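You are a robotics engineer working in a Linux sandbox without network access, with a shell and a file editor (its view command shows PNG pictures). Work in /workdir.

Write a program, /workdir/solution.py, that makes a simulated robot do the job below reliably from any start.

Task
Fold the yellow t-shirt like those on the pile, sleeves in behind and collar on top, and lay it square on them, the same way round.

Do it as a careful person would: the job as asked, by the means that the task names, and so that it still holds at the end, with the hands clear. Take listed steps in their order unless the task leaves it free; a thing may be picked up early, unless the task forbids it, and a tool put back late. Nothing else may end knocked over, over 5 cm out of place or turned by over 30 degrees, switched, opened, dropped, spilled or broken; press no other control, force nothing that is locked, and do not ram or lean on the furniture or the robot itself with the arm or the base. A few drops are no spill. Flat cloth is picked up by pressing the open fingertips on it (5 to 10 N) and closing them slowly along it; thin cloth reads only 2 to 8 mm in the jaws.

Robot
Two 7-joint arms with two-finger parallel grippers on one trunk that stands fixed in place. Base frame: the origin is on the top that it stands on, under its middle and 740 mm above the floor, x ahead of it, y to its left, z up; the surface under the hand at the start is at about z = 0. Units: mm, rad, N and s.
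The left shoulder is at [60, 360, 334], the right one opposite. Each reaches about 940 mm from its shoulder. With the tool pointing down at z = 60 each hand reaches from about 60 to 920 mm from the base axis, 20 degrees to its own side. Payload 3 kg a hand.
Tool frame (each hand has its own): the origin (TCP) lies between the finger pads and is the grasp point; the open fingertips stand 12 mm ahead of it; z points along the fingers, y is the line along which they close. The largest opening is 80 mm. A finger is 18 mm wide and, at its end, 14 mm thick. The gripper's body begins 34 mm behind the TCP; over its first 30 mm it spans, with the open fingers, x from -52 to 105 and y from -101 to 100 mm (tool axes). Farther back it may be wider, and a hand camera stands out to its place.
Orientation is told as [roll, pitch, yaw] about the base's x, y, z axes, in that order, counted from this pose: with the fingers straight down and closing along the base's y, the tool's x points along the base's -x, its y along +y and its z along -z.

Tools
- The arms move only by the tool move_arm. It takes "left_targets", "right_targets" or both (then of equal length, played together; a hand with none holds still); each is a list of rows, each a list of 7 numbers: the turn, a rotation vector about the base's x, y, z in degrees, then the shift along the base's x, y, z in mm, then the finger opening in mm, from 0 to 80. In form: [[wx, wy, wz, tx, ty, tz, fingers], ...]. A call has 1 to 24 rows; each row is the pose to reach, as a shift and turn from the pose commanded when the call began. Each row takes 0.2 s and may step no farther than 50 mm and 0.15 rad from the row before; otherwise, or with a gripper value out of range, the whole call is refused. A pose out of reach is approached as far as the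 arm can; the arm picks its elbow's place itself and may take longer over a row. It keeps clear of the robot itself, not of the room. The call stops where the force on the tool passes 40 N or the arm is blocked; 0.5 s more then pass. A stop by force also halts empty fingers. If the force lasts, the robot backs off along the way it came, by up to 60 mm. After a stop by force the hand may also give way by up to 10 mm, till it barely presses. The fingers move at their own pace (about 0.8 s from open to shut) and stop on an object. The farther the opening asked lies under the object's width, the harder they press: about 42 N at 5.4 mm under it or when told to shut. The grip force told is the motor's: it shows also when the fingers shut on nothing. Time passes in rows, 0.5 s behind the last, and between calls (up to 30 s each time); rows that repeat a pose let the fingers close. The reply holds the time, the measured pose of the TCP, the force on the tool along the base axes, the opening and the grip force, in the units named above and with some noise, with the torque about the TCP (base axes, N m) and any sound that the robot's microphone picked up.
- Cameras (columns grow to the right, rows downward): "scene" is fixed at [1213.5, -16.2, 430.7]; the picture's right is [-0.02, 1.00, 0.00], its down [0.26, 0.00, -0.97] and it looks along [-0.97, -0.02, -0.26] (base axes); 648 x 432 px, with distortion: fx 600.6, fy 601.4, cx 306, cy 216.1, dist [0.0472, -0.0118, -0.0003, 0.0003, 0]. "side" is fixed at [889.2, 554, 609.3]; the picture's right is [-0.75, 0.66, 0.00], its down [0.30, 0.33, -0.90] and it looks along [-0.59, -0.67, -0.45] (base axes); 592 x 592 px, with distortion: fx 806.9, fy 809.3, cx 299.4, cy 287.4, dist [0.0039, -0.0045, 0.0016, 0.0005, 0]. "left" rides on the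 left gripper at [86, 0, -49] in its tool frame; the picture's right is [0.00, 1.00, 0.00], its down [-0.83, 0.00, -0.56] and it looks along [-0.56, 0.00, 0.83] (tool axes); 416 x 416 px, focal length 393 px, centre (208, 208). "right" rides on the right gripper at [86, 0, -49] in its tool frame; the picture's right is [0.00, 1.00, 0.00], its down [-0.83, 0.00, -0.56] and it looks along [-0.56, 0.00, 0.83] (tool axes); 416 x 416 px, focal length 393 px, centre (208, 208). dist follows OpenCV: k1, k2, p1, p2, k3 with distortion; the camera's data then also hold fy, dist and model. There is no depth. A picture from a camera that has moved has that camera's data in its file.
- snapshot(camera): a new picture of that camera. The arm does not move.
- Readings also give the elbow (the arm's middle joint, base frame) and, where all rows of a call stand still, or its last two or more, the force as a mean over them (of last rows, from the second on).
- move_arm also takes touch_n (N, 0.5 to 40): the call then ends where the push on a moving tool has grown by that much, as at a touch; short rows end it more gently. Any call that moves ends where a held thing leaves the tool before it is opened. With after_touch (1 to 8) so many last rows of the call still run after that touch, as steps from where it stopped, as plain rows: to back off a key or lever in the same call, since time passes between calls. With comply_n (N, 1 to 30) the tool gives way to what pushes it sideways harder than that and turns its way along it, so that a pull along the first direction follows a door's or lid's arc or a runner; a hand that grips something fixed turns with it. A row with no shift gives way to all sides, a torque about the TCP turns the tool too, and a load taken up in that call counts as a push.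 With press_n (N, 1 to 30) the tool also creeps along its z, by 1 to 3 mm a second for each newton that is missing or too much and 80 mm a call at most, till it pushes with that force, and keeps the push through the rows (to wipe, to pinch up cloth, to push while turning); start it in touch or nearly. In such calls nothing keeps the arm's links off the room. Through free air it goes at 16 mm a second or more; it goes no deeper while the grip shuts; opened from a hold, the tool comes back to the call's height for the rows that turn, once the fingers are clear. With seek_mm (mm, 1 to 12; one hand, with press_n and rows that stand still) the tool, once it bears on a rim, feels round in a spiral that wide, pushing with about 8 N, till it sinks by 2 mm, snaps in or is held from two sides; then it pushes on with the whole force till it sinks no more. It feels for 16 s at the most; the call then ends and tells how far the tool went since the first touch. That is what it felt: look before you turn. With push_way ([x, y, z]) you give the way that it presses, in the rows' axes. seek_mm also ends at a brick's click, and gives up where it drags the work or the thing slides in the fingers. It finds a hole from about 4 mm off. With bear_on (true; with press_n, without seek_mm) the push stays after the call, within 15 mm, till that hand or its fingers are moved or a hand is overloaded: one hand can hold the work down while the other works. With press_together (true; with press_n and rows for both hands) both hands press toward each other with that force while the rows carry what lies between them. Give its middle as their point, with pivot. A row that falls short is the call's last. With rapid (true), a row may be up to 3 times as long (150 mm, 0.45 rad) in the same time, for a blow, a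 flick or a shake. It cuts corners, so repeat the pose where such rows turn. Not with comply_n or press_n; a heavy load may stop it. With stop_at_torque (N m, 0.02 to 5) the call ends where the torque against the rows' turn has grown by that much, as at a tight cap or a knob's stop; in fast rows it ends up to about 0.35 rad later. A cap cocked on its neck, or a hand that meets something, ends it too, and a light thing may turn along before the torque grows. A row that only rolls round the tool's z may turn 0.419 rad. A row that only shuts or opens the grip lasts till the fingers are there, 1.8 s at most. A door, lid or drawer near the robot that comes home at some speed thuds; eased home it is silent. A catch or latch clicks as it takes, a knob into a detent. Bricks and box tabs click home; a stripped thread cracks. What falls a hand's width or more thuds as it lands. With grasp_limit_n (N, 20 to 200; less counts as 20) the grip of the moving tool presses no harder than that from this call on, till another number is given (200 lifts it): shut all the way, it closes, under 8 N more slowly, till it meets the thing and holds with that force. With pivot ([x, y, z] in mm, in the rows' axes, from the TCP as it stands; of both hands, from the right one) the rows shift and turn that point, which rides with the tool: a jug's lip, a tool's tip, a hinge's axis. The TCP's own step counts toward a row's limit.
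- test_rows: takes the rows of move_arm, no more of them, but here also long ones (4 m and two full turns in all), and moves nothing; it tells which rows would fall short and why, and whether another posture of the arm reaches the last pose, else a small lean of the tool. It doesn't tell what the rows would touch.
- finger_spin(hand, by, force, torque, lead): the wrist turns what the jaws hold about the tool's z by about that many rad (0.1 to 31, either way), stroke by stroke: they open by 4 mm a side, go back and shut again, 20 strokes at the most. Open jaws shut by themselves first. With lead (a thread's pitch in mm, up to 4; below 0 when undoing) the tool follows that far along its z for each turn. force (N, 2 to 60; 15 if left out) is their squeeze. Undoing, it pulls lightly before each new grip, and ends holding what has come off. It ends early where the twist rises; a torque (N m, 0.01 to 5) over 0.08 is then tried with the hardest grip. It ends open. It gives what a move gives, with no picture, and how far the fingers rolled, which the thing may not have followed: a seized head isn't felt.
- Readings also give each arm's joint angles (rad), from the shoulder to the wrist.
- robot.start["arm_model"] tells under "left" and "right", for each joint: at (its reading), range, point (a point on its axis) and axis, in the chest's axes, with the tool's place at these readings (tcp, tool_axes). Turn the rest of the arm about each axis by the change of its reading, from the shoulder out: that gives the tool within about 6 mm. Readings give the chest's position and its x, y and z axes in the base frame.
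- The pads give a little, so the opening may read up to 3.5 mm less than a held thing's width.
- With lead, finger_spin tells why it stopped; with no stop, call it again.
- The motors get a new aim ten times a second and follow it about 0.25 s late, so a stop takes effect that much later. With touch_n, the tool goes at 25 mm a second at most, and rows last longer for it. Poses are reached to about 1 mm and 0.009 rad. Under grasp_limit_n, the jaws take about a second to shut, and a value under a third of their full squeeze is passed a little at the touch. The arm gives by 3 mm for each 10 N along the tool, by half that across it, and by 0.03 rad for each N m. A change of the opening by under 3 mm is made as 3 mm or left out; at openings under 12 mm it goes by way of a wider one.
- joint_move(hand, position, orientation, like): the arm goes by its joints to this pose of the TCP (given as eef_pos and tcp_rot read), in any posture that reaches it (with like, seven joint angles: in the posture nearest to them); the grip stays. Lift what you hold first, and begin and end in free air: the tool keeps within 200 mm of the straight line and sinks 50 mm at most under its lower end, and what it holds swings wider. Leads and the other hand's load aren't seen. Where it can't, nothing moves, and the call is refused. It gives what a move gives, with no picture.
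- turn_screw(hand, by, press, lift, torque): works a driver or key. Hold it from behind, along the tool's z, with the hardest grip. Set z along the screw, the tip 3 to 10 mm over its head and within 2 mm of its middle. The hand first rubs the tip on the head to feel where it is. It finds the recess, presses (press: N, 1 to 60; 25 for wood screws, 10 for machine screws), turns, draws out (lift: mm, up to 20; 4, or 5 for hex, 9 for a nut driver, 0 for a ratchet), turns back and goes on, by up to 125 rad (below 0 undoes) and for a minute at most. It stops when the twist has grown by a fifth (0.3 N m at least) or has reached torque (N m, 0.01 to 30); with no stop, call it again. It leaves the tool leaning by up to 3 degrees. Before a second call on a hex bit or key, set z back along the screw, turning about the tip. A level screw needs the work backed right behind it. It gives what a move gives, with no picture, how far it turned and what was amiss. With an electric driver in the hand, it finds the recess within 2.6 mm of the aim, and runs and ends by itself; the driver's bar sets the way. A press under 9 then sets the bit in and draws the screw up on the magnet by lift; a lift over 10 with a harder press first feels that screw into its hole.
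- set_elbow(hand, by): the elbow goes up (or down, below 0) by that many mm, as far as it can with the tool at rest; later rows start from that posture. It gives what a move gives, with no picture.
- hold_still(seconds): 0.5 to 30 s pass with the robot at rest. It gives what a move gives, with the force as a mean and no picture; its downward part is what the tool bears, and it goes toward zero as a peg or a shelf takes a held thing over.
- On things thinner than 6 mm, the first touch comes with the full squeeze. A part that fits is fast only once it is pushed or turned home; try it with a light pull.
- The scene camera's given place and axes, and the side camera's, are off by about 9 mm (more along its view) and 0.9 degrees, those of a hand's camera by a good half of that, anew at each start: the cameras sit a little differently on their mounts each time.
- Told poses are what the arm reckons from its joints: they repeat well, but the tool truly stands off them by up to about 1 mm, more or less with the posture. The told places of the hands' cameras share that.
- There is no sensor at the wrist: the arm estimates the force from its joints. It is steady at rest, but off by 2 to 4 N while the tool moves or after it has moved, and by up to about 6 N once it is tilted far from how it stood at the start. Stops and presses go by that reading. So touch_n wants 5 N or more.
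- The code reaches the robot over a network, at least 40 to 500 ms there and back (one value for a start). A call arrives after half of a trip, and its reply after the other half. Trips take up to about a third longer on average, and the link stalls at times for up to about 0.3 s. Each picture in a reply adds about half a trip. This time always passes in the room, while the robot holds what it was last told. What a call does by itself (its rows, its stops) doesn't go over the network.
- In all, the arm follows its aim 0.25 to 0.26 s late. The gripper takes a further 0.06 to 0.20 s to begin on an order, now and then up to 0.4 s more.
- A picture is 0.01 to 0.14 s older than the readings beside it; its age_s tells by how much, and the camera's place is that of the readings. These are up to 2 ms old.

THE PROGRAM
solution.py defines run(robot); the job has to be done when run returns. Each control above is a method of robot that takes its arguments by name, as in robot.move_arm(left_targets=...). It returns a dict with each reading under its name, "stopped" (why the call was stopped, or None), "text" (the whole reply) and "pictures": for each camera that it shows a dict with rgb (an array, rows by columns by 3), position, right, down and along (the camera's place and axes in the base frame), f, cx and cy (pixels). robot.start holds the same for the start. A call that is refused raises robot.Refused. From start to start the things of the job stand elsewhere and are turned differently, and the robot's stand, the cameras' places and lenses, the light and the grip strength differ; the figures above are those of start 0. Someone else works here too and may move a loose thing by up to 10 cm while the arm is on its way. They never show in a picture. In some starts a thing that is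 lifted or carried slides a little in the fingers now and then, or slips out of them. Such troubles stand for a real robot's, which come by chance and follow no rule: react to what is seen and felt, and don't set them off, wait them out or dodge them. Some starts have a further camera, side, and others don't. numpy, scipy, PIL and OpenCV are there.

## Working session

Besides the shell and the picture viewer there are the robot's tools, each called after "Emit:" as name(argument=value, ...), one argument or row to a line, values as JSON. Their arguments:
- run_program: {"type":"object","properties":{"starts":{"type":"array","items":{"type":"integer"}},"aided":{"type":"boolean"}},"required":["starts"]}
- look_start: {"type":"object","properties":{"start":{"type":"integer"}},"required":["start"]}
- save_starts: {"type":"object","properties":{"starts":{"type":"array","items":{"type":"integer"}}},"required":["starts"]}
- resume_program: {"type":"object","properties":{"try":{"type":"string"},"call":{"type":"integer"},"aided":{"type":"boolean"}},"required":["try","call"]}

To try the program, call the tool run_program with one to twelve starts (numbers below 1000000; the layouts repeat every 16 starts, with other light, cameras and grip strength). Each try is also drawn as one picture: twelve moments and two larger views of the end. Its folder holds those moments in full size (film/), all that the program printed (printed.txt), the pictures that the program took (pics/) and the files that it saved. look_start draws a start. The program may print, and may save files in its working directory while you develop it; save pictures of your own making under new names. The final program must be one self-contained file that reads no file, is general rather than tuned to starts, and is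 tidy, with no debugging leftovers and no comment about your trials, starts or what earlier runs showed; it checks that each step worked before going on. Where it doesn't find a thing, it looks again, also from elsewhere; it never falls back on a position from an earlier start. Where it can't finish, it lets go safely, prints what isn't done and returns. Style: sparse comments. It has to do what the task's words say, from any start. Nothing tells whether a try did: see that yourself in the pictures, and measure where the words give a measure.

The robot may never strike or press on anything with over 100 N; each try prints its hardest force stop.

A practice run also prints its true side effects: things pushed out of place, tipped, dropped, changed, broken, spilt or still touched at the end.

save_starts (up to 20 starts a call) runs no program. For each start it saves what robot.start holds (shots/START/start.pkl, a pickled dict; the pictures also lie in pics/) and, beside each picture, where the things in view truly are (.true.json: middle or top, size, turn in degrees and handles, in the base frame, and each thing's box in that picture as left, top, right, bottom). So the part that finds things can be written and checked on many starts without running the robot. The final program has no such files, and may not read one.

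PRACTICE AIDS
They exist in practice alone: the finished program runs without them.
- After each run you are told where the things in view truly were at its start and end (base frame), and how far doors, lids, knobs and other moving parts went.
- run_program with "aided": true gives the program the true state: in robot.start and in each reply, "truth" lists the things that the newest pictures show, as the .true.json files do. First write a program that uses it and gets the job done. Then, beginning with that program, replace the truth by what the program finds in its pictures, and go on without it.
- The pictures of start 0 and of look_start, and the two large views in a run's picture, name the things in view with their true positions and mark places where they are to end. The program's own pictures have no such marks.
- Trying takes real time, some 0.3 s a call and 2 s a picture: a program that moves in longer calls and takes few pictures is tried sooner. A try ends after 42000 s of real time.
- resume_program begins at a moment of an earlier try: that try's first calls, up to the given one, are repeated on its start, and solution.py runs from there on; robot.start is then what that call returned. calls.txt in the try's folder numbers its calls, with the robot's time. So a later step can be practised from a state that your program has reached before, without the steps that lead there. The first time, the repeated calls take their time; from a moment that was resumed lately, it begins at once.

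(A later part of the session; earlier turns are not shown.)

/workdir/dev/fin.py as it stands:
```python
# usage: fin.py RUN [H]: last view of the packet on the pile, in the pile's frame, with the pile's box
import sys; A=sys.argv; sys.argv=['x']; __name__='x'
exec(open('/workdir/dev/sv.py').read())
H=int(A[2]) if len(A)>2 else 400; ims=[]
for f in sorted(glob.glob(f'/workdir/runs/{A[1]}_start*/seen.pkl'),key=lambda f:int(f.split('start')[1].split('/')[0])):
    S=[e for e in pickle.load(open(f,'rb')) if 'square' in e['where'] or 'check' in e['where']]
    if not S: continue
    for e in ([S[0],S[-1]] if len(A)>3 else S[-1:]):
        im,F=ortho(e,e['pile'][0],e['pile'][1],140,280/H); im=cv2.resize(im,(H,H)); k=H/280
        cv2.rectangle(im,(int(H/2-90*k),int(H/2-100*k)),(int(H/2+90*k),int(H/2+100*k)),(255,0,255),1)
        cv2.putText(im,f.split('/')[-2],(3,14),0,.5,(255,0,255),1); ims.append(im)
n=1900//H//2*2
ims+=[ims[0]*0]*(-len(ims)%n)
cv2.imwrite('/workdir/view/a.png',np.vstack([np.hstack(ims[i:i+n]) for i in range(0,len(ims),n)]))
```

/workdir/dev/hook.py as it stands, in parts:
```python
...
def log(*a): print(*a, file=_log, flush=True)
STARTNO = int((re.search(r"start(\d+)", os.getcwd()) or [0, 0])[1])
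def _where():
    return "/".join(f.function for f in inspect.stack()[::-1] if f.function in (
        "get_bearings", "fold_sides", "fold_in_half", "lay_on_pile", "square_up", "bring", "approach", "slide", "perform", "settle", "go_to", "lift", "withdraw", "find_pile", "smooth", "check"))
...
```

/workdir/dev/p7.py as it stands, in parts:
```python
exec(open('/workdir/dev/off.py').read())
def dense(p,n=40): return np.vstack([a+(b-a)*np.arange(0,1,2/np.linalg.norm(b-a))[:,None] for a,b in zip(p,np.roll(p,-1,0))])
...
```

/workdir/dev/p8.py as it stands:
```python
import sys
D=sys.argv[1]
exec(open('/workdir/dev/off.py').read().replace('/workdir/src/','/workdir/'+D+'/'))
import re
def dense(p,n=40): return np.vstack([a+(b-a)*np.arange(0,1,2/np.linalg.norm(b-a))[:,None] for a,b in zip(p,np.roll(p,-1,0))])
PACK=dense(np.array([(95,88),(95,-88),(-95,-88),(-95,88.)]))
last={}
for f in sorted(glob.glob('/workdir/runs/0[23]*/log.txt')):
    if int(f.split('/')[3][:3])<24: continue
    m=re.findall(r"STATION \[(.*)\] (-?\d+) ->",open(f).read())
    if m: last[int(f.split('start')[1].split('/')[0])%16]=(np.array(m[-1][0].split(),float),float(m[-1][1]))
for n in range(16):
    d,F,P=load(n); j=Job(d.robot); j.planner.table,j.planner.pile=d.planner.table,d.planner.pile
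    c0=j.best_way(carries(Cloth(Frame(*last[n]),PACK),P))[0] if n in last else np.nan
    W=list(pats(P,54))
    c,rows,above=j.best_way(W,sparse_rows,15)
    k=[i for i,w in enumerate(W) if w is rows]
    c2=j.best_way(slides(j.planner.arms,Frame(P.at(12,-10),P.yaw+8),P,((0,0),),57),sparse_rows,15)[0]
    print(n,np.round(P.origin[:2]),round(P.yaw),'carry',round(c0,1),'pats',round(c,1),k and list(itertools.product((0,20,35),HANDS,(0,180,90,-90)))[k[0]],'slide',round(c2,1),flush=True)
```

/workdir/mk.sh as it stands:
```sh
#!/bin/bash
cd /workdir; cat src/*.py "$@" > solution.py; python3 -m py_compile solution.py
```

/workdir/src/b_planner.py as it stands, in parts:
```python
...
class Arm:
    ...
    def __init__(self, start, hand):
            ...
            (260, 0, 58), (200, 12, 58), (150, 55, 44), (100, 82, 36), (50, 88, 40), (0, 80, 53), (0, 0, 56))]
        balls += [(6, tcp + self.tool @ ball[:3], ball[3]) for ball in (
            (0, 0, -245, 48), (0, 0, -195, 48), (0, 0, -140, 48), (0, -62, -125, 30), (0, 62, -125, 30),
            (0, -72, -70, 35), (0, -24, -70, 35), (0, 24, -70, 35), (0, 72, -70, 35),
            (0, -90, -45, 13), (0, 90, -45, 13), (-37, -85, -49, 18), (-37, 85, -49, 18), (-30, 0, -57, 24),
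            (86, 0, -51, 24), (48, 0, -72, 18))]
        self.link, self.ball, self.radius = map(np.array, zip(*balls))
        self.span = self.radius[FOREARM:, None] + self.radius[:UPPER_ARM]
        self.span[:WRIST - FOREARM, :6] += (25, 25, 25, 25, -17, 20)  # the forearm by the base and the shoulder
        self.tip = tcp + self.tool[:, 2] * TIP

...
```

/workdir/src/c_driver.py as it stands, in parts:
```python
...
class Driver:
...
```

```bash
cd /workdir; cat runs/036_start*/printed.txt; grep -E -A5 "STOP|REFUSED|NOT IN PLACE|PERFORMED False|out of reach" runs/036_start*/log.txt | cut -c1-240; python3 dev/fin.py 036 450; for d in runs/036_start*; do echo $d $(grep PACKET $d/log.txt | tail -n 1) $(grep HEIGHT $d/log.txt | tail -n 1); done
```

```text
runs/036_start1224/log.txt:#123 move_arm 8  fold_in_half/perform/lift t=278.5 (2s)  right hand out of reach, approached as far as the arm can: row 6 (row 6: joint 4 at its end (1 is at the shoulder); short by 16.0 mm and 0.087 rad)
runs/036_start1224/log.txt-       l [514.4, -231.4, 182.5] [   1.  -11. -165.] F [-0.4, 1.7, 1.0] op 30.4 q [ 0.37  1.03  0.85  1.16 -0.55  1.28 -1.76]
runs/036_start1224/log.txt-       r [368.9, -273.1, 164.7] [ -0. -24.  15.] F [0.8, 0.3, -0.8] op 30.4 q [-0.02 -0.36  0.7   3.03  1.5   0.05 -1.06]
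runs/036_start1224/log.txt-MOVE FAILED fold_in_half/perform/lift
runs/036_start1224/log.txt-#124 move_arm 20  fold_in_half/perform/lift t=283.2 (3s) 
runs/036_start1224/log.txt-       l [515.0, 230.3, 312.4] [ -10.   -6. -104.] F [-1.2, 1.2, -0.7] op 30.4 q [-0.88 -0.23  1.07  2.21  0.3   1.24 -1.78]
--
runs/036_start1240/log.txt:#123 move_arm 8  fold_in_half/perform/lift t=274.4 (7s)  right hand out of reach, approached as far as the arm can: row 5 (row 5: joint 4 at its end (1 is at the shoulder); short by 22.0 mm and 0.052 rad)
runs/036_start1240/log.txt-       l [513.4, -238.5, 182.8] [   1.  -11. -167.] F [1.6, -0.8, -0.7] op 30.2 q [ 0.4   1.05  0.85  1.11 -0.56  1.3  -1.78]
runs/036_start1240/log.txt-       r [365.2, -274.4, 159.6] [ -3. -23.  14.] F [-0.8, 0.0, -1.4] op 30.2 q [-0.18 -0.38  0.92  3.03  1.53  0.06 -1.  ]
runs/036_start1240/log.txt-MOVE FAILED fold_in_half/perform/lift
runs/036_start1240/log.txt-#124 move_arm 21  fold_in_half/perform/lift t=279.4 (3s) 
runs/036_start1240/log.txt-       l [513.1, 231.1, 311.5] [ -10.   -6. -105.] F [1.8, -2.9, -0.5] op 30.2 q [-0.87 -0.24  1.07  2.22  0.3   1.24 -1.8 ]
--
runs/036_start1256/log.txt:#166 move_arm 24  lay_on_pile/perform t=364.4 (57s) STOP stopped in row 24 (left hand): the arm was blocked (arm near the robot's body); the commanded pose is now the measured one
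runs/036_start1256/log.txt-       l [304.6, 355.5, 75.1] [  7.  -7. -96.] F [-1.5, 1.1, -1.8] op 38.5 q [ 0.17  0.12 -0.63  2.94 -1.82 -0.24 -0.29]
runs/036_start1256/log.txt-       r [289.9, 209.4, 73.5] [-4. -6. 85.] F [-0.1, 0.5, 0.8] op 38.1 q [ 1.37  0.56 -0.17  2.06  0.1   0.4  -0.33]
runs/036_start1256/log.txt-MOVE FAILED lay_on_pile/perform
runs/036_start1256/log.txt-#167 move_arm 9  lay_on_pile/perform/lift t=367.0 (2s) 
runs/036_start1256/log.txt-       l [299.6, 356.4, 251.6] [ 32. -11. -91.] F [1.0, -0.8, -2.3] op 38.5 q [-0.18 -0.72 -0.26  2.96 -2.69 -0.47  0.83]
runs/036_start1016 PACKET [431. 268.] 175.4 [195. 178.] rel pile [-3. 0.] 1.0 HEIGHT [(31.0, 0.27)]
runs/036_start1224 PACKET [430. 269.] 176.2 [194. 178.] rel pile [-1. -0.] 1.4 HEIGHT [(31.0, 0.26)]
runs/036_start1240 PACKET [434. 269.] 174.5 [195. 179.] rel pile [-4. -1.] 0.4 HEIGHT [(29.0, 0.28)]
runs/036_start1241 PACKET [439. 269.] 171.4 [198. 178.] rel pile [1. 5.] -1.2 HEIGHT [(31.0, 0.27)]
runs/036_start1256 PACKET [427. 269.] 175.2 [194. 180.] rel pile [2. 1.] 0.5 HEIGHT [(30.0, 0.28)]
runs/036_start1272 PACKET [429. 268.] 174.6 [201. 186.] rel pile [0. 0.] -0.0 HEIGHT [(32.0, 0.29)]
```

View /workdir/view/a.png

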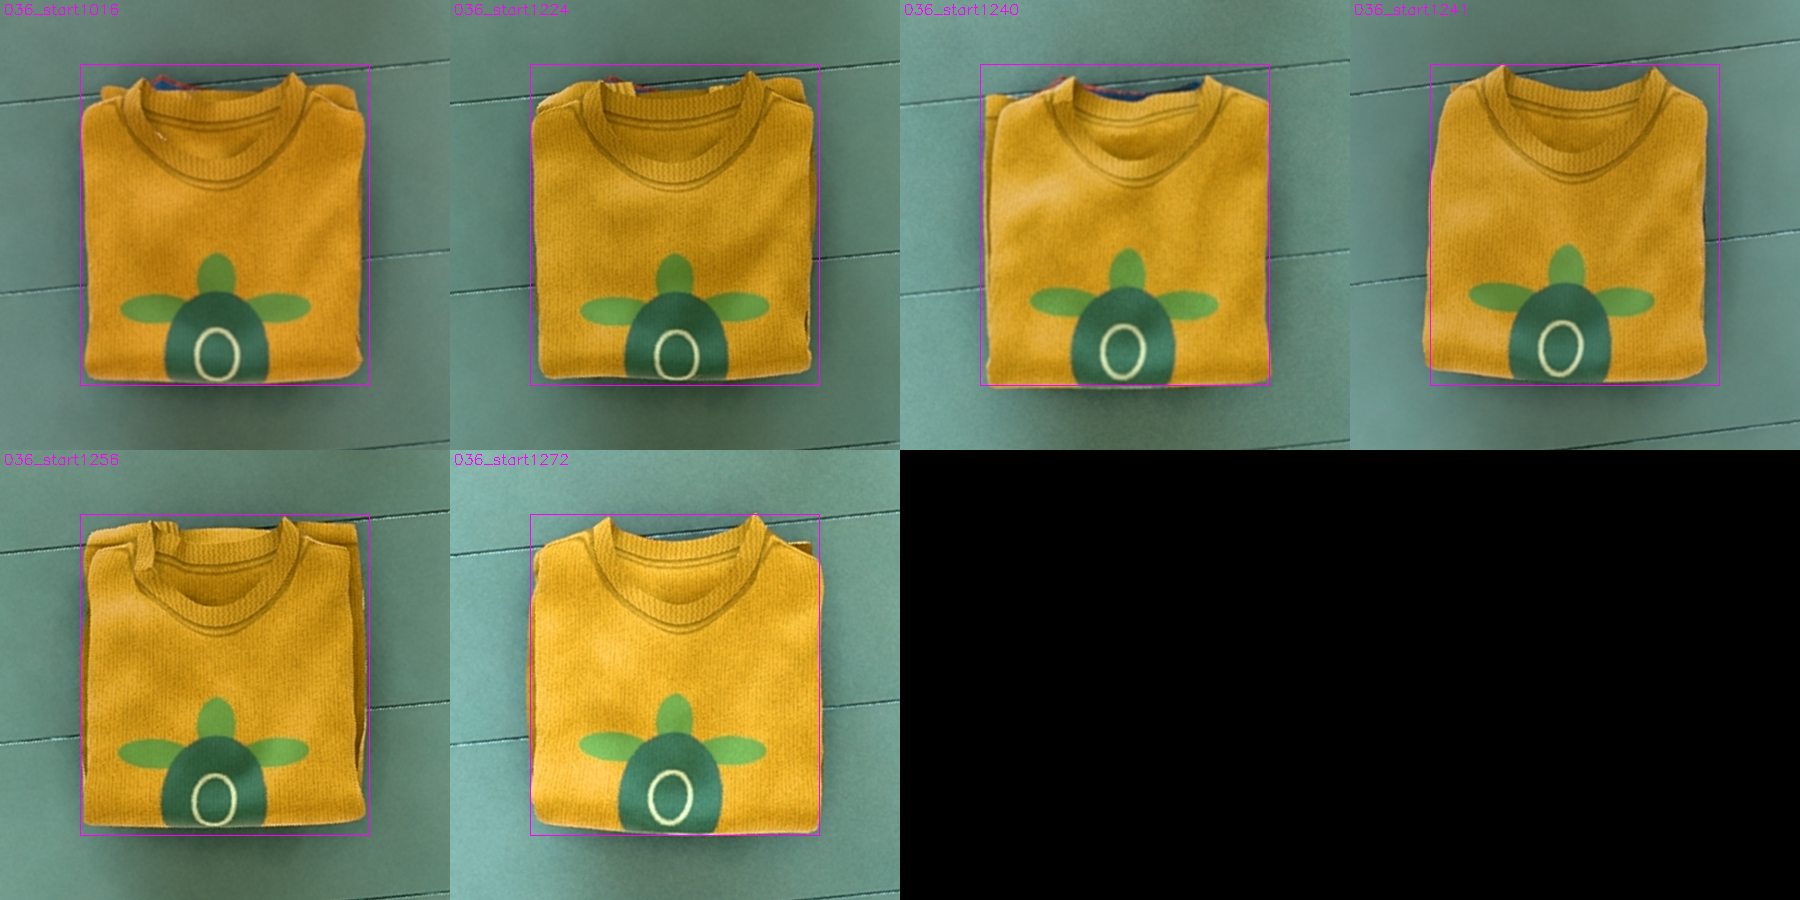

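```bash
cd /workdir; export OMP_NUM_THREADS=1 OPENBLAS_NUM_THREADS=1; rm -rf src_try; cp -r src src_try; sed -i 's/(25, 25, 25, 25, -17, 20)/(35, 35, 35, 35, -17, 35)/' src_try/b_planner.py; python3 dev/p8.py src_try > /tmp/c.txt & sed "s#exec(open('/workdir/dev/off.py').read())#exec(open('/workdir/dev/off.py').read().replace('/src/','/src_try/'))#" dev/p7.py > /tmp/p7.py; python3 /tmp/p7.py; wait; paste -d'\n' /tmp/b.txt /tmp/c.txt | uniq -u
```

```text
WANT 0 4.856070666573473
10 0.4 [416. 342. 106.] [ 0. -0.  0.] [8. 4. 0.] [ 0.91 -0.1  -1.07  2.98 -0.64 -0.04 -1.19] (78, 43, 76)
11 0.4 [408. 343.  94.] [-0. -0. -0.] [7. 5. 0.] [ 0.71  0.01 -0.9   2.98 -0.81 -0.14 -1.02] (60, 40, 62)
12 0.5 [401. 343.  83.] [ 0. -0.  0.] [8. 6. 0.] [ 0.72  0.05 -0.89  2.98 -0.8  -0.14 -1.01] (59, 42, 64)
13 0.7 [395. 344.  71.] [ 0. -0.  0.] [9. 7. 0.] [ 0.64  0.09 -0.79  2.98 -0.75 -0.15 -1.03] (59, 54, 67)
14 0.8 [390. 345.  59.] [0. 0. 0.] [ 9.  7. -0.] [ 0.54  0.14 -0.68  2.97 -0.75 -0.17 -1.01] (59, 63, 70)
15 1.3 [384. 345.  61.] [ 1. -0. -0.] [ 7.  8. -1.] [ 0.53  0.1  -0.67  2.98 -0.76 -0.1  -1.01] (58, 62, 67)
16 0.9 [376. 346.  62.] [ 1. -0. -0.] [4. 9. 0.] [ 0.53  0.06 -0.65  2.98 -0.76 -0.01 -1.02] (59, 62, 66)
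17 0.8 [373. 346.  62.] [ 7. -1. -0.] [-0. 10.  0.] [ 0.54  0.05 -0.66  2.98 -0.78  0.03 -1.  ] (59, 60, 65)
18 1.3 [364. 347.  61.] [12. -1. -0.] [ 2. 12. -0.] [ 0.56  0.03 -0.66  2.98 -0.79  0.1  -0.97] (59, 59, 63)
19 2.2 [355. 349.  61.] [17. -1. -0.] [ 4. 14. -0.] [ 0.57 -0.   -0.65  2.98 -0.81  0.18 -0.94] (59, 57, 61)
20 3.3 [346. 350.  61.] [22. -1. -0.] [ 7. 16. -0.] [ 0.59 -0.02 -0.64  2.98 -0.82  0.26 -0.92] (59, 57, 60)
21 4.8 [337. 351.  61.] [27. -2. -0.] [ 9. 18. -0.] [ 0.6  -0.04 -0.62  2.99 -0.81  0.33 -0.89] (60, 58, 60)
22 6.2 [329. 355.  65.] [31.  1. -0.] [13. 18. -1.] [ 0.62 -0.07 -0.62  2.99 -0.69  0.42 -1.  ] (71, 69, 70)
23 5.4 [319. 357.  79.] [25.  2.  0.] [19.  6. -1.] [ 0.65 -0.17 -0.71  2.98 -0.27  0.54 -1.46] (111, 71, 106)
 rise 0.0 [319. 357.  98.] [ 0.61 -0.26 -0.69  2.98 -0.33  0.65 -1.42] (116, 75, 104)
 rise 0.0 [319. 357. 127.] [ 0.56 -0.41 -0.65  2.98 -0.38  0.79 -1.38] (121, 78, 100)
 rise 0.0 [319. 357. 156.] [ 0.53 -0.53 -0.61  2.96 -0.39  0.92 -1.36] (133, 85, 103)
 rise 0.0 [319. 357. 185.] [ 0.52 -0.63 -0.57  2.94 -0.38  1.04 -1.35] (148, 95, 111)
 rise 0.0 [319. 357. 214.] [ 0.51 -0.71 -0.54  2.9  -0.36  1.15 -1.35] (166, 108, 122)
 rise 0.0 [319. 357. 240.] [ 0.51 -0.76 -0.51  2.86 -0.34  1.24 -1.35] (183, 122, 134)
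1 [ 279. -448.] 0 carry 1.4 pats 0.1 (35, 'right', 0) slide 12.6
1 [ 279. -448.] 0 carry 1.1 pats 0.1 (35, 'right', 0) slide 12.6
3 [402. 322.] 157 carry 3.7 pats 0.0 (20, 'left', 180) slide 0.0
3 [402. 322.] 157 carry 1.8 pats 0.0 (20, 'left', 180) slide 0.0
4 [ 279. -441.] 32 carry 1.6 pats 1.0 (35, 'right', -90) slide 8.1
4 [ 279. -441.] 32 carry 1.9 pats 1.0 (35, 'right', -90) slide 8.1
8 [430. 268.] 174 carry 4.9 pats 0.0 (0, 'left', 0) slide 0.0
8 [430. 268.] 174 carry 4.8 pats 0.0 (0, 'left', 0) slide 0.0
9 [440. 273.] 173 carry 3.5 pats 0.0 (0, 'left', 0) slide 0.0
9 [440. 273.] 173 carry 6.4 pats 0.0 (0, 'left', 0) slide 0.0
12 [ 281. -464.] 33 carry 1.8 pats 0.8 (35, 'right', -90) slide 10.0
12 [ 281. -464.] 33 carry 1.8 pats 0.8 (35, 'right', -90) slide 10.2
```

```bash
cd /workdir; cp src_try/b_planner.py src/b_planner.py; cat > dev/inject2.py <<'EOF'


# ---- fault injection: the laying call is cut short ----
CUTS = {1288: 9, 1257: 5, 1235: 12, 1232: 16}
_finish = Driver.finish
def finish(self, rows):
    if STARTNO in CUTS and "lay_on_pile" in _where():
        move = self.move
        def short(r, press=None):
            if r is rows:
                log("INJECT cut at", CUTS[STARTNO]); move(r[:CUTS[STARTNO]]); return False
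            log("RESUMED with", len(r), "of", len(rows)); return move(r, press)
        self.move = short
        try: return _finish(self, rows)
        finally: del self.move
    return _finish(self, rows)
Driver.finish = finish
EOF
./mk.sh dev/hook.py dev/inject2.py
```

```text
(no output)
```

Emit:
run_program(
  starts=[1016,1256,1288,1304,1320,1336,1257,1273,1289,1235,1251,1232],
  aided=true,
)

```text
start 1016: the program ran to its end; ended at 397 s after 182 calls; force stops 0; side effects: none; picture: runs/037_start1016/film.png
truly, at the start (base frame, mm): yellow t-shirt middle [263.0, -52.0, 2.0], its own corners (two of the hem, then the upper outer ends) [[501.0, 38.0, 2.0], [420.0, -252.0, 3.0], [104.0, -246.0, 3.0], [228.0, 197.0, 3.0]], the middle of its top edge [90.0, -3.0, 2.0], 100% lying open; folded t-shirt middle [430.0, 268.0, 30.0], turned 84.0 degrees; folded t-shirt middle [425.0, 264.0, 10.0], turned 81.0 degrees
truly, at the end (base frame, mm): yellow t-shirt middle [438.0, 264.0, 52.0], its own corners (two of the hem, then the upper outer ends) [[343.0, 252.0, 57.0], [346.0, 310.0, 53.0], [408.0, 228.0, 62.0], [447.0, 221.0, 50.0]], the middle of its top edge [348.0, 279.0, 53.0], 27% lying open; folded t-shirt middle [430.0, 268.0, 30.0], turned 84.0 degrees; folded t-shirt middle [425.0, 264.0, 10.0], turned 81.0 degrees

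start 1256: the program ran to its end; ended at 404 s after 181 calls; force stops 0; side effects: none; picture: runs/037_start1256/film.png
truly, at the start (base frame, mm): yellow t-shirt middle [263.0, -52.0, 2.0], its own corners (two of the hem, then the upper outer ends) [[501.0, 38.0, 2.0], [420.0, -252.0, 3.0], [104.0, -246.0, 3.0], [228.0, 197.0, 3.0]], the middle of its top edge [90.0, -3.0, 2.0], 100% lying open; folded t-shirt middle [430.0, 268.0, 30.0], turned 84.0 degrees; folded t-shirt middle [425.0, 264.0, 10.0], turned 81.0 degrees
truly, at the end (base frame, mm): yellow t-shirt middle [442.0, 258.0, 52.0], its own corners (two of the hem, then the upper outer ends) [[335.0, 247.0, 57.0], [347.0, 304.0, 58.0], [439.0, 212.0, 63.0], [451.0, 220.0, 50.0]], the middle of its top edge [356.0, 270.0, 57.0], 28% lying open; folded t-shirt middle [430.0, 268.0, 30.0], turned 84.0 degrees; folded t-shirt middle [425.0, 264.0, 10.0], turned 81.0 degrees

start 1288: the program ran to its end; ended at 421 s after 185 calls; force stops 0; side effects: none; picture: runs/037_start1288/film.png
truly, at the start (base frame, mm): yellow t-shirt middle [263.0, -52.0, 2.0], its own corners (two of the hem, then the upper outer ends) [[501.0, 38.0, 2.0], [420.0, -252.0, 3.0], [104.0, -246.0, 3.0], [228.0, 197.0, 3.0]], the middle of its top edge [90.0, -3.0, 2.0], 100% lying open; folded t-shirt middle [430.0, 268.0, 30.0], turned 84.0 degrees; folded t-shirt middle [425.0, 264.0, 10.0], turned 81.0 degrees
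truly, at the end (base frame, mm): yellow t-shirt middle [439.0, 264.0, 52.0], its own corners (two of the hem, then the upper outer ends) [[344.0, 248.0, 54.0], [360.0, 311.0, 59.0], [425.0, 239.0, 62.0], [442.0, 214.0, 50.0]], the middle of its top edge [348.0, 275.0, 53.0], 27% lying open; folded t-shirt middle [430.0, 268.0, 30.0], turned 84.0 degrees; folded t-shirt middle [425.0, 264.0, 10.0], turned 81.0 degrees

start 1304: the program ran to its end; ended at 412 s after 184 calls; force stops 0; side effects: none; picture: runs/037_start1304/film.png
truly, at the start (base frame, mm): yellow t-shirt middle [263.0, -52.0, 2.0], its own corners (two of the hem, then the upper outer ends) [[501.0, 38.0, 2.0], [420.0, -252.0, 3.0], [104.0, -246.0, 3.0], [228.0, 197.0, 3.0]], the middle of its top edge [90.0, -3.0, 2.0], 100% lying open; folded t-shirt middle [430.0, 268.0, 30.0], turned 84.0 degrees; folded t-shirt middle [425.0, 264.0, 10.0], turned 81.0 degrees
truly, at the end (base frame, mm): yellow t-shirt middle [443.0, 266.0, 52.0], its own corners (two of the hem, then the upper outer ends) [[343.0, 239.0, 53.0], [348.0, 309.0, 49.0], [418.0, 229.0, 61.0], [451.0, 236.0, 48.0]], the middle of its top edge [355.0, 275.0, 52.0], 27% lying open; folded t-shirt middle [430.0, 268.0, 30.0], turned 84.0 degrees; folded t-shirt middle [425.0, 264.0, 10.0], turned 81.0 degrees

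start 1320: the program ran to its end; ended at 404 s after 185 calls; force stops 0; side effects: none; picture: runs/037_start1320/film.png
truly, at the start (base frame, mm): yellow t-shirt middle [263.0, -52.0, 2.0], its own corners (two of the hem, then the upper outer ends) [[501.0, 38.0, 2.0], [420.0, -252.0, 3.0], [104.0, -246.0, 3.0], [228.0, 197.0, 3.0]], the middle of its top edge [90.0, -3.0, 2.0], 100% lying open; folded t-shirt middle [430.0, 268.0, 30.0], turned 84.0 degrees; folded t-shirt middle [425.0, 264.0, 10.0], turned 81.0 degrees
truly, at the end (base frame, mm): yellow t-shirt middle [441.0, 267.0, 52.0], its own corners (two of the hem, then the upper outer ends) [[342.0, 236.0, 57.0], [357.0, 308.0, 59.0], [425.0, 229.0, 63.0], [434.0, 215.0, 50.0]], the middle of its top edge [353.0, 282.0, 56.0], 28% lying open; folded t-shirt middle [430.0, 268.0, 30.0], turned 84.0 degrees; folded t-shirt middle [425.0, 264.0, 10.0], turned 81.0 degrees

start 1336: the program ran to its end; ended at 433 s after 185 calls; force stops 0; side effects: none; picture: runs/037_start1336/film.png
truly, at the start (base frame, mm): yellow t-shirt middle [263.0, -52.0, 2.0], its own corners (two of the hem, then the upper outer ends) [[501.0, 38.0, 2.0], [420.0, -252.0, 3.0], [104.0, -246.0, 3.0], [228.0, 197.0, 3.0]], the middle of its top edge [90.0, -3.0, 2.0], 100% lying open; folded t-shirt middle [430.0, 268.0, 30.0], turned 84.0 degrees; folded t-shirt middle [425.0, 264.0, 10.0], turned 81.0 degrees
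truly, at the end (base frame, mm): yellow t-shirt middle [437.0, 269.0, 53.0], its own corners (two of the hem, then the upper outer ends) [[344.0, 244.0, 49.0], [349.0, 310.0, 58.0], [416.0, 220.0, 63.0], [451.0, 228.0, 50.0]], the middle of its top edge [348.0, 275.0, 49.0], 27% lying open; folded t-shirt middle [430.0, 268.0, 30.0], turned 84.0 degrees; folded t-shirt middle [425.0, 264.0, 10.0], turned 81.0 degrees

start 1257: the program ran to its end; ended at 332 s after 169 calls; force stops 0; side effects: none; picture: runs/037_start1257/film.png
truly, at the start (base frame, mm): yellow t-shirt middle [319.0, -53.0, 2.0], its own corners (two of the hem, then the upper outer ends) [[559.0, 30.0, 2.0], [469.0, -258.0, 3.0], [153.0, -242.0, 3.0], [291.0, 197.0, 3.0]], the middle of its top edge [147.0, 1.0, 2.0], 100% lying open; folded t-shirt middle [441.0, 273.0, 30.0], turned 82.0 degrees; folded t-shirt middle [436.0, 269.0, 10.0], turned 80.0 degrees
truly, at the end (base frame, mm): yellow t-shirt middle [452.0, 274.0, 53.0], its own corners (two of the hem, then the upper outer ends) [[356.0, 242.0, 52.0], [366.0, 310.0, 55.0], [427.0, 232.0, 61.0], [460.0, 237.0, 48.0]], the middle of its top edge [361.0, 284.0, 50.0], 27% lying open; folded t-shirt middle [441.0, 273.0, 30.0], turned 82.0 degrees; folded t-shirt middle [436.0, 269.0, 10.0], turned 80.0 degrees

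start 1273: the program ran to its end; ended at 345 s after 169 calls; force stops 0; side effects: none; picture: runs/037_start1273/film.png
truly, at the start (base frame, mm): yellow t-shirt middle [319.0, -53.0, 2.0], its own corners (two of the hem, then the upper outer ends) [[559.0, 30.0, 2.0], [469.0, -258.0, 3.0], [153.0, -242.0, 3.0], [291.0, 197.0, 3.0]], the middle of its top edge [147.0, 1.0, 2.0], 100% lying open; folded t-shirt middle [440.0, 273.0, 30.0], turned 83.0 degrees; folded t-shirt middle [436.0, 269.0, 10.0], turned 80.0 degrees
truly, at the end (base frame, mm): yellow t-shirt middle [451.0, 268.0, 52.0], its own corners (two of the hem, then the upper outer ends) [[351.0, 248.0, 48.0], [364.0, 317.0, 50.0], [429.0, 232.0, 66.0], [455.0, 211.0, 50.0]], the middle of its top edge [359.0, 278.0, 46.0], 27% lying open; folded t-shirt middle [440.0, 273.0, 30.0], turned 83.0 degrees; folded t-shirt middle [436.0, 269.0, 10.0], turned 80.0 degrees

start 1289: the program ran to its end; ended at 411 s after 167 calls; force stops 0; side effects: none; picture: runs/037_start1289/film.png
truly, at the start (base frame, mm): yellow t-shirt middle [319.0, -53.0, 2.0], its own corners (two of the hem, then the upper outer ends) [[559.0, 30.0, 2.0], [469.0, -258.0, 3.0], [153.0, -242.0, 3.0], [291.0, 197.0, 3.0]], the middle of its top edge [147.0, 1.0, 2.0], 100% lying open; folded t-shirt middle [440.0, 273.0, 30.0], turned 83.0 degrees; folded t-shirt middle [436.0, 269.0, 10.0], turned 80.0 degrees
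truly, at the end (base frame, mm): yellow t-shirt middle [453.0, 268.0, 52.0], its own corners (two of the hem, then the upper outer ends) [[353.0, 247.0, 48.0], [365.0, 330.0, 51.0], [434.0, 228.0, 64.0], [465.0, 216.0, 49.0]], the middle of its top edge [362.0, 274.0, 45.0], 27% lying open; folded t-shirt middle [440.0, 273.0, 30.0], turned 83.0 degrees; folded t-shirt middle [436.0, 269.0, 10.0], turned 80.0 degrees

start 1235: the program ran to its end; ended at 401 s after 170 calls; force stops 0; side effects: none; picture: runs/037_start1235/film.png
truly, at the start (base frame, mm): yellow t-shirt middle [277.0, 1.0, 2.0], its own corners (two of the hem, then the upper outer ends) [[463.0, 175.0, 2.0], [498.0, -124.0, 3.0], [204.0, -239.0, 3.0], [150.0, 218.0, 3.0]], the middle of its top edge [98.0, -20.0, 2.0], 100% lying open; folded t-shirt middle [402.0, 322.0, 30.0], turned 67.0 degrees; folded t-shirt middle [399.0, 320.0, 10.0], turned 64.0 degrees
truly, at the end (base frame, mm): yellow t-shirt middle [409.0, 317.0, 51.0], its own corners (two of the hem, then the upper outer ends) [[306.0, 315.0, 54.0], [336.0, 406.0, 52.0], [389.0, 291.0, 53.0], [380.0, 317.0, 45.0]], the middle of its top edge [337.0, 361.0, 58.0], 30% lying open; folded t-shirt middle [402.0, 322.0, 30.0], turned 67.0 degrees; folded t-shirt middle [399.0, 320.0, 10.0], turned 64.0 degrees

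start 1251: the program ran to its end; ended at 374 s after 170 calls; force stops 0; side effects: none; picture: runs/037_start1251/film.png
truly, at the start (base frame, mm): yellow t-shirt middle [277.0, 1.0, 2.0], its own corners (two of the hem, then the upper outer ends) [[463.0, 175.0, 2.0], [498.0, -124.0, 3.0], [204.0, -239.0, 3.0], [150.0, 218.0, 3.0]], the middle of its top edge [98.0, -20.0, 2.0], 100% lying open; folded t-shirt middle [402.0, 322.0, 30.0], turned 67.0 degrees; folded t-shirt middle [399.0, 320.0, 10.0], turned 64.0 degrees
truly, at the end (base frame, mm): yellow t-shirt middle [412.0, 320.0, 52.0], its own corners (two of the hem, then the upper outer ends) [[311.0, 318.0, 49.0], [339.0, 395.0, 49.0], [393.0, 280.0, 57.0], [391.0, 302.0, 46.0]], the middle of its top edge [329.0, 355.0, 47.0], 28% lying open; folded t-shirt middle [402.0, 322.0, 30.0], turned 67.0 degrees; folded t-shirt middle [399.0, 320.0, 10.0], turned 64.0 degrees

start 1232: the program ran to its end; ended at 443 s after 178 calls; force stops 0; side effects: none; picture: runs/037_start1232/film.png
truly, at the start (base frame, mm): yellow t-shirt middle [302.0, -37.0, 2.0], its own corners (two of the hem, then the upper outer ends) [[298.0, -291.0, 2.0], [58.0, -109.0, 2.0], [180.0, 183.0, 3.0], [546.0, -95.0, 3.0]], the middle of its top edge [411.0, 107.0, 2.0], 100% lying open; folded t-shirt middle [476.0, -429.0, 30.0], turned -80.0 degrees; folded t-shirt middle [474.0, -425.0, 10.0], turned -82.0 degrees
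truly, at the end (base frame, mm): yellow t-shirt middle [466.0, -430.0, 53.0], its own corners (two of the hem, then the upper outer ends) [[554.0, -380.0, 48.0], [565.0, -444.0, 48.0], [463.0, -385.0, 61.0], [431.0, -404.0, 50.0]], the middle of its top edge [552.0, -403.0, 48.0], 27% lying open; folded t-shirt middle [476.0, -429.0, 30.0], turned -80.0 degrees; folded t-shirt middle [474.0, -425.0, 10.0], turned -82.0 degrees
```

```bash
cd /workdir; cat runs/037_start*/printed.txt; grep -E "STOP|REFUSED|NOT IN PLACE|PERFORMED False|out of reach|INJECT|RESUMED" runs/037_start*/log.txt | cut -c1-240; python3 dev/fin.py 037 450; for d in runs/037_start*; do echo $d $(grep PACKET $d/log.txt | tail -n 1) $(grep HEIGHT $d/log.txt | tail -n 1); done; for s in 1016 1256 1320 1235; do grep -A1 -E "move_arm [0-9]+  lay_on_pile/perform " runs/037_start$s/log.txt | tail -n 1 | cut -c1-200; done
```

```text
runs/037_start1232/log.txt:INJECT cut at 16
runs/037_start1232/log.txt:RESUMED with 9 of 24
runs/037_start1235/log.txt:INJECT cut at 12
runs/037_start1235/log.txt:RESUMED with 13 of 24
runs/037_start1257/log.txt:INJECT cut at 5
runs/037_start1257/log.txt:RESUMED with 20 of 24
runs/037_start1288/log.txt:#124 move_arm 9  fold_in_half/perform/lift t=289.6 (3s)  right hand out of reach, approached as far as the arm can: row 5 (row 5: joint 4 at its end (1 is at the shoulder); short by 10.0 mm and 0.035 rad)
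runs/037_start1288/log.txt:INJECT cut at 9
runs/037_start1288/log.txt:RESUMED with 16 of 24
runs/037_start1016 PACKET [429. 266.] 170.4 [197. 176.] rel pile [-1. 2.] -4.1 HEIGHT [(30.0, 0.27)]
runs/037_start1232 PACKET [ 476. -429.] 13.6 [193. 176.] rel pile [-0. -0.] 3.0 HEIGHT [(34.0, 0.27)]
runs/037_start1235 PACKET [401. 320.] 155.7 [194. 191.] rel pile [-1. 1.] -1.4 HEIGHT [(28.0, 0.3)]
runs/037_start1251 PACKET [404. 324.] 158.4 [196. 185.] rel pile [-2. -3.] 1.0 HEIGHT [(28.0, 0.28)]
runs/037_start1256 PACKET [433. 265.] 171.4 [194. 176.] rel pile [-4. 5.] -2.9 HEIGHT [(30.0, 0.28)]
runs/037_start1257 PACKET [443. 276.] 175.2 [195. 180.] rel pile [-3. -1.] 1.9 HEIGHT [(30.0, 0.27)]
runs/037_start1273 PACKET [442. 270.] 173.0 [197. 177.] rel pile [-3. 2.] 0.2 HEIGHT [(32.0, 0.27)]
runs/037_start1288 PACKET [428. 267.] 173.3 [199. 177.] rel pile [0. 2.] -1.0 HEIGHT [(29.0, 0.27)]
runs/037_start1289 PACKET [443. 272.] 170.8 [197. 178.] rel pile [-3. 1.] -1.7 HEIGHT [(29.0, 0.27)]
runs/037_start1304 PACKET [434. 270.] 177.5 [198. 182.] rel pile [-4. -2.] 2.5 HEIGHT [(31.0, 0.27)]
runs/037_start1320 PACKET [432. 271.] 174.3 [197. 183.] rel pile [-2. -1.] 0.2 HEIGHT [(31.0, 0.28)]
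runs/037_start1336 PACKET [428. 269.] 178.1 [195. 178.] rel pile [ 1. -1.] 3.7 HEIGHT [(31.0, 0.27)]
       l [319.5, 356.9, 89.9] [-15.  -4. -95.] F [0.1, 2.2, -1.6] op 38.4 q [ 0.66 -0.17 -0.74  2.98 -0.16  0.56 -1.57]
       l [316.3, 359.5, 91.3] [-15.  -3. -95.] F [-1.0, 2.3, -2.4] op 38.5 q [ 0.85 -0.23 -0.98  2.98 -0.35  0.59 -1.44]
       l [323.3, 359.0, 91.1] [-14.  -2. -95.] F [-0.9, 1.2, -2.2] op 37.8 q [ 0.77 -0.19 -0.88  2.98 -0.29  0.55 -1.48]
       l [304.9, 454.4, 90.6] [  -1.  -18. -114.] F [2.4, -1.2, -1.9] op 38.4 q [ 0.61 -0.28 -1.22  2.98 -0.22  0.55 -2.35]
```

View /workdir/view/a.png

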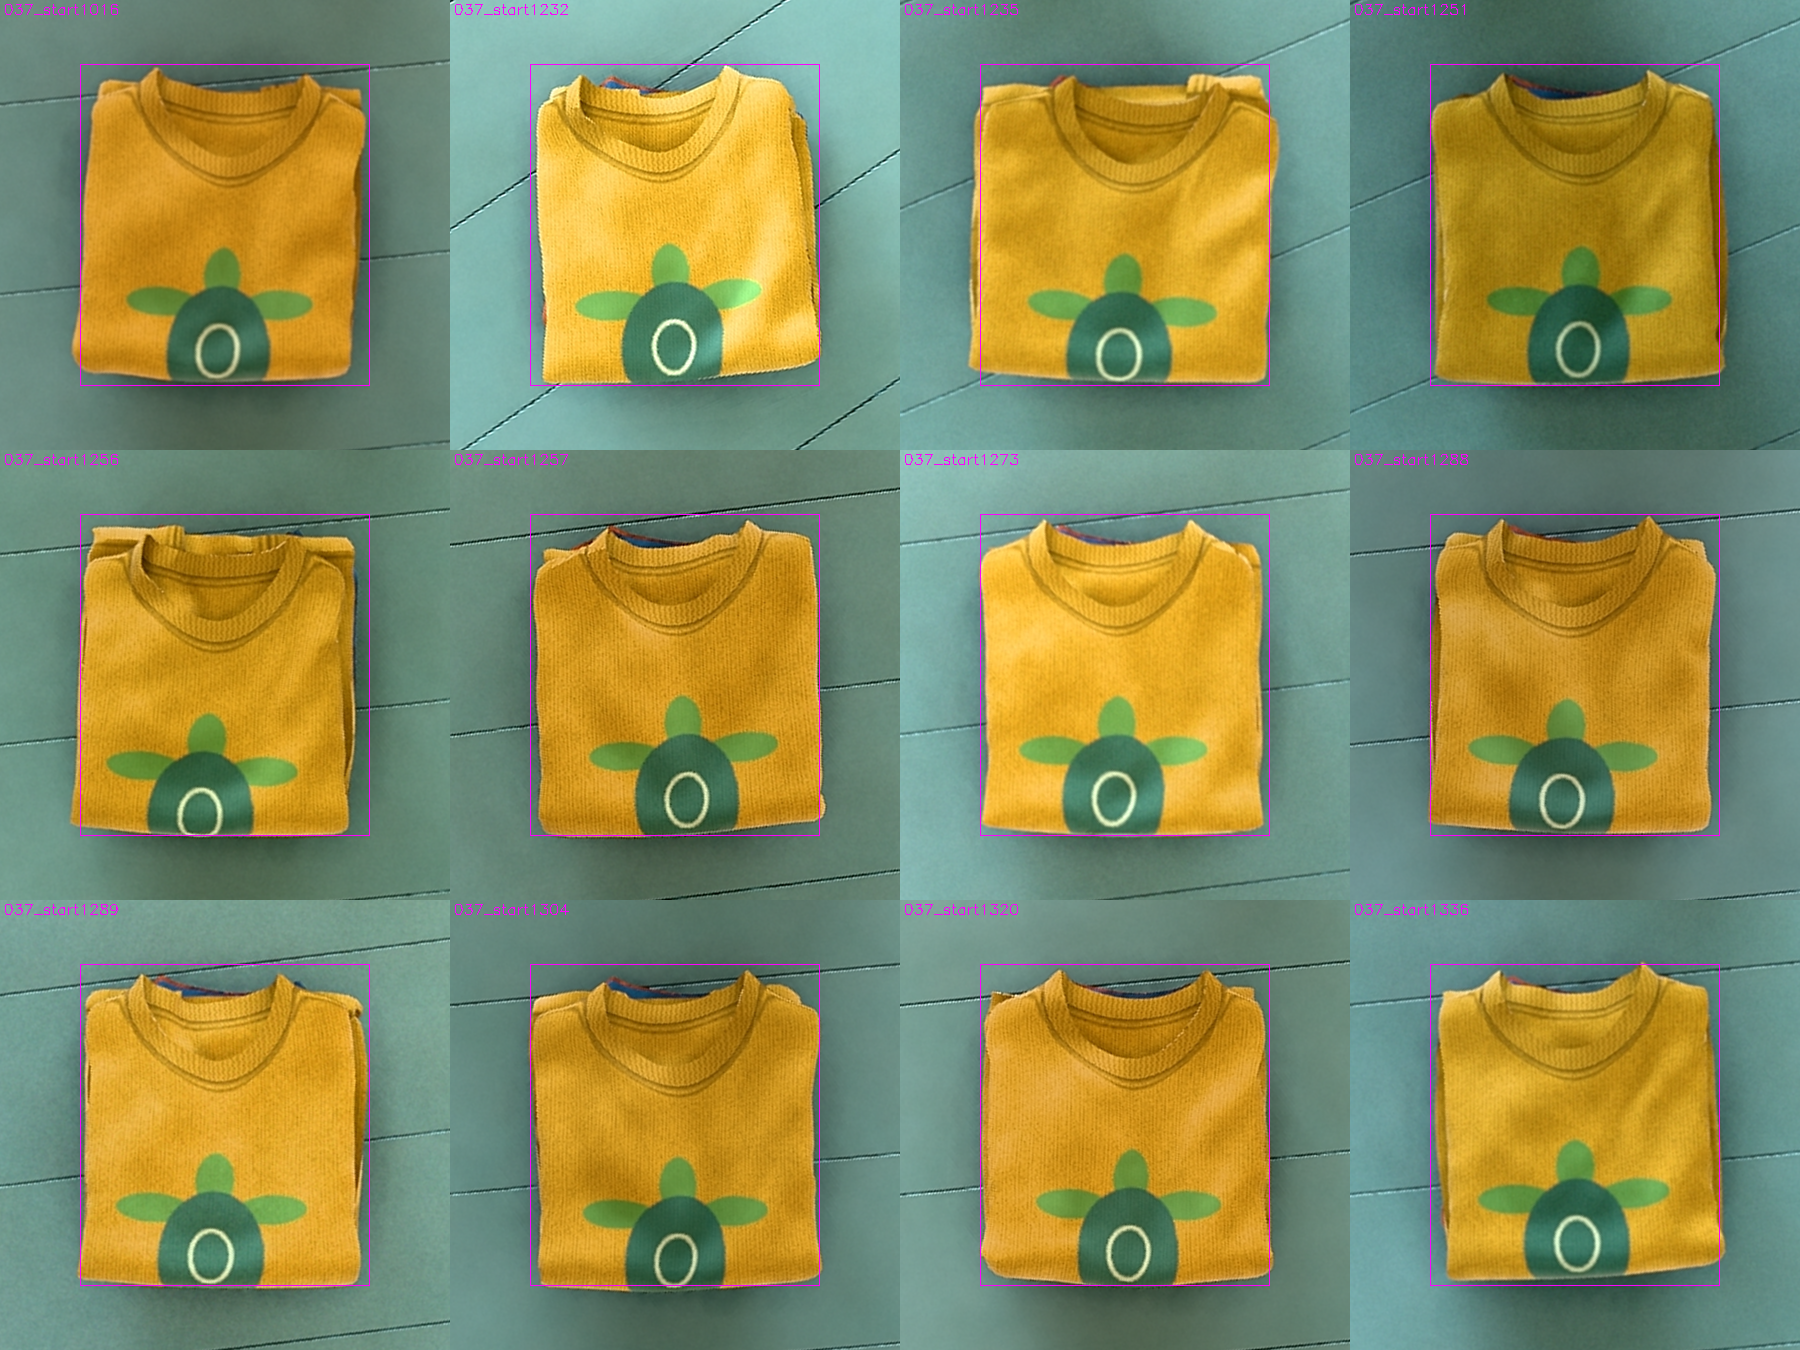

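```bash
cd /workdir; ./mk.sh; cp solution.py solution_038.py; rm -rf src_038 src_try; cp -r src src_038; diff solution_032.py solution.py; grep -nE "open\(|pickle|truth|import os|log\(|print\(" solution.py; awk 'length>120' solution.py; ls -d runs/*_start500* 2>/dev/null
```

```text
120c120
< UPPER_ARM, WRIST = 10, 21
---
> UPPER_ARM, FOREARM, WRIST = 10, 17, 21
156a157,158
>         self.span = self.radius[FOREARM:, None] + self.radius[:UPPER_ARM]
>         self.span[:WRIST - FOREARM, :6] += (35, 35, 35, 35, -17, 35)  # the forearm by the base and the shoulder
203,204c205
<         own = np.linalg.norm(balls[:, WRIST:, None] - balls[:, None, :UPPER_ARM], axis=-1)
<         own -= radius[WRIST:, None] + radius[:UPPER_ARM]
---
>         own = np.linalg.norm(balls[:, FOREARM:, None] - balls[:, None, :UPPER_ARM], axis=-1) - self.arms[hand].span
212c213
<             faults.append(short_of(np.maximum(beside - 10, bottom - self.pile.top), 8, 3))
---
>             faults.append(short_of(np.maximum(beside - 18, bottom - self.pile.top), 0, 3))
303c304
< def parting(row):
---
> def parting(row, nearest=340):
308c309
<         ways[hand] = (np.clip(x, 340, 520), side * max(side * y, 230), 300) - row[hand].tip
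---
>         ways[hand] = (np.clip(x, nearest, 520), side * max(side * y, 230), 300) - row[hand].tip
371a373,379
>     def finish(self, rows):
>         """Plays the rows. Where one falls short, the rest is planned anew from the posture that the arm has taken."""
>         for _ in range(4):
>             if self.move(rows) or self.reading["stopped"]:
>                 return
>             rows = rows[self.nearest(rows):]
> 
394,395c402,403
<         """Straight up from wherever the hands are, and apart if both were at work."""
<         for _ in range(2):
---
>         """Straight up, and apart if both hands were at work. If that is blocked, away from the shoulders."""
>         for _ in range(3):
399c407
<                 self.move(parting({hand: self.now(hand) for hand in HANDS}))
---
>                 self.move(parting({hand: self.now(hand) for hand in HANDS}, 340 if risen else 460))
949c957
<                 driver.move(([] if arrived else way.carry[at:]) + way.lay + way.release)
---
>                 driver.finish(([] if arrived else way.carry[at:]) + way.lay + way.release)
512:        red, blue = np.log(rgb[..., 0] / rgb[..., 1]) + 0.3, np.log(rgb[..., 2] / rgb[..., 1]) + 0.05
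1088:        print("Not finished:", trouble)
```

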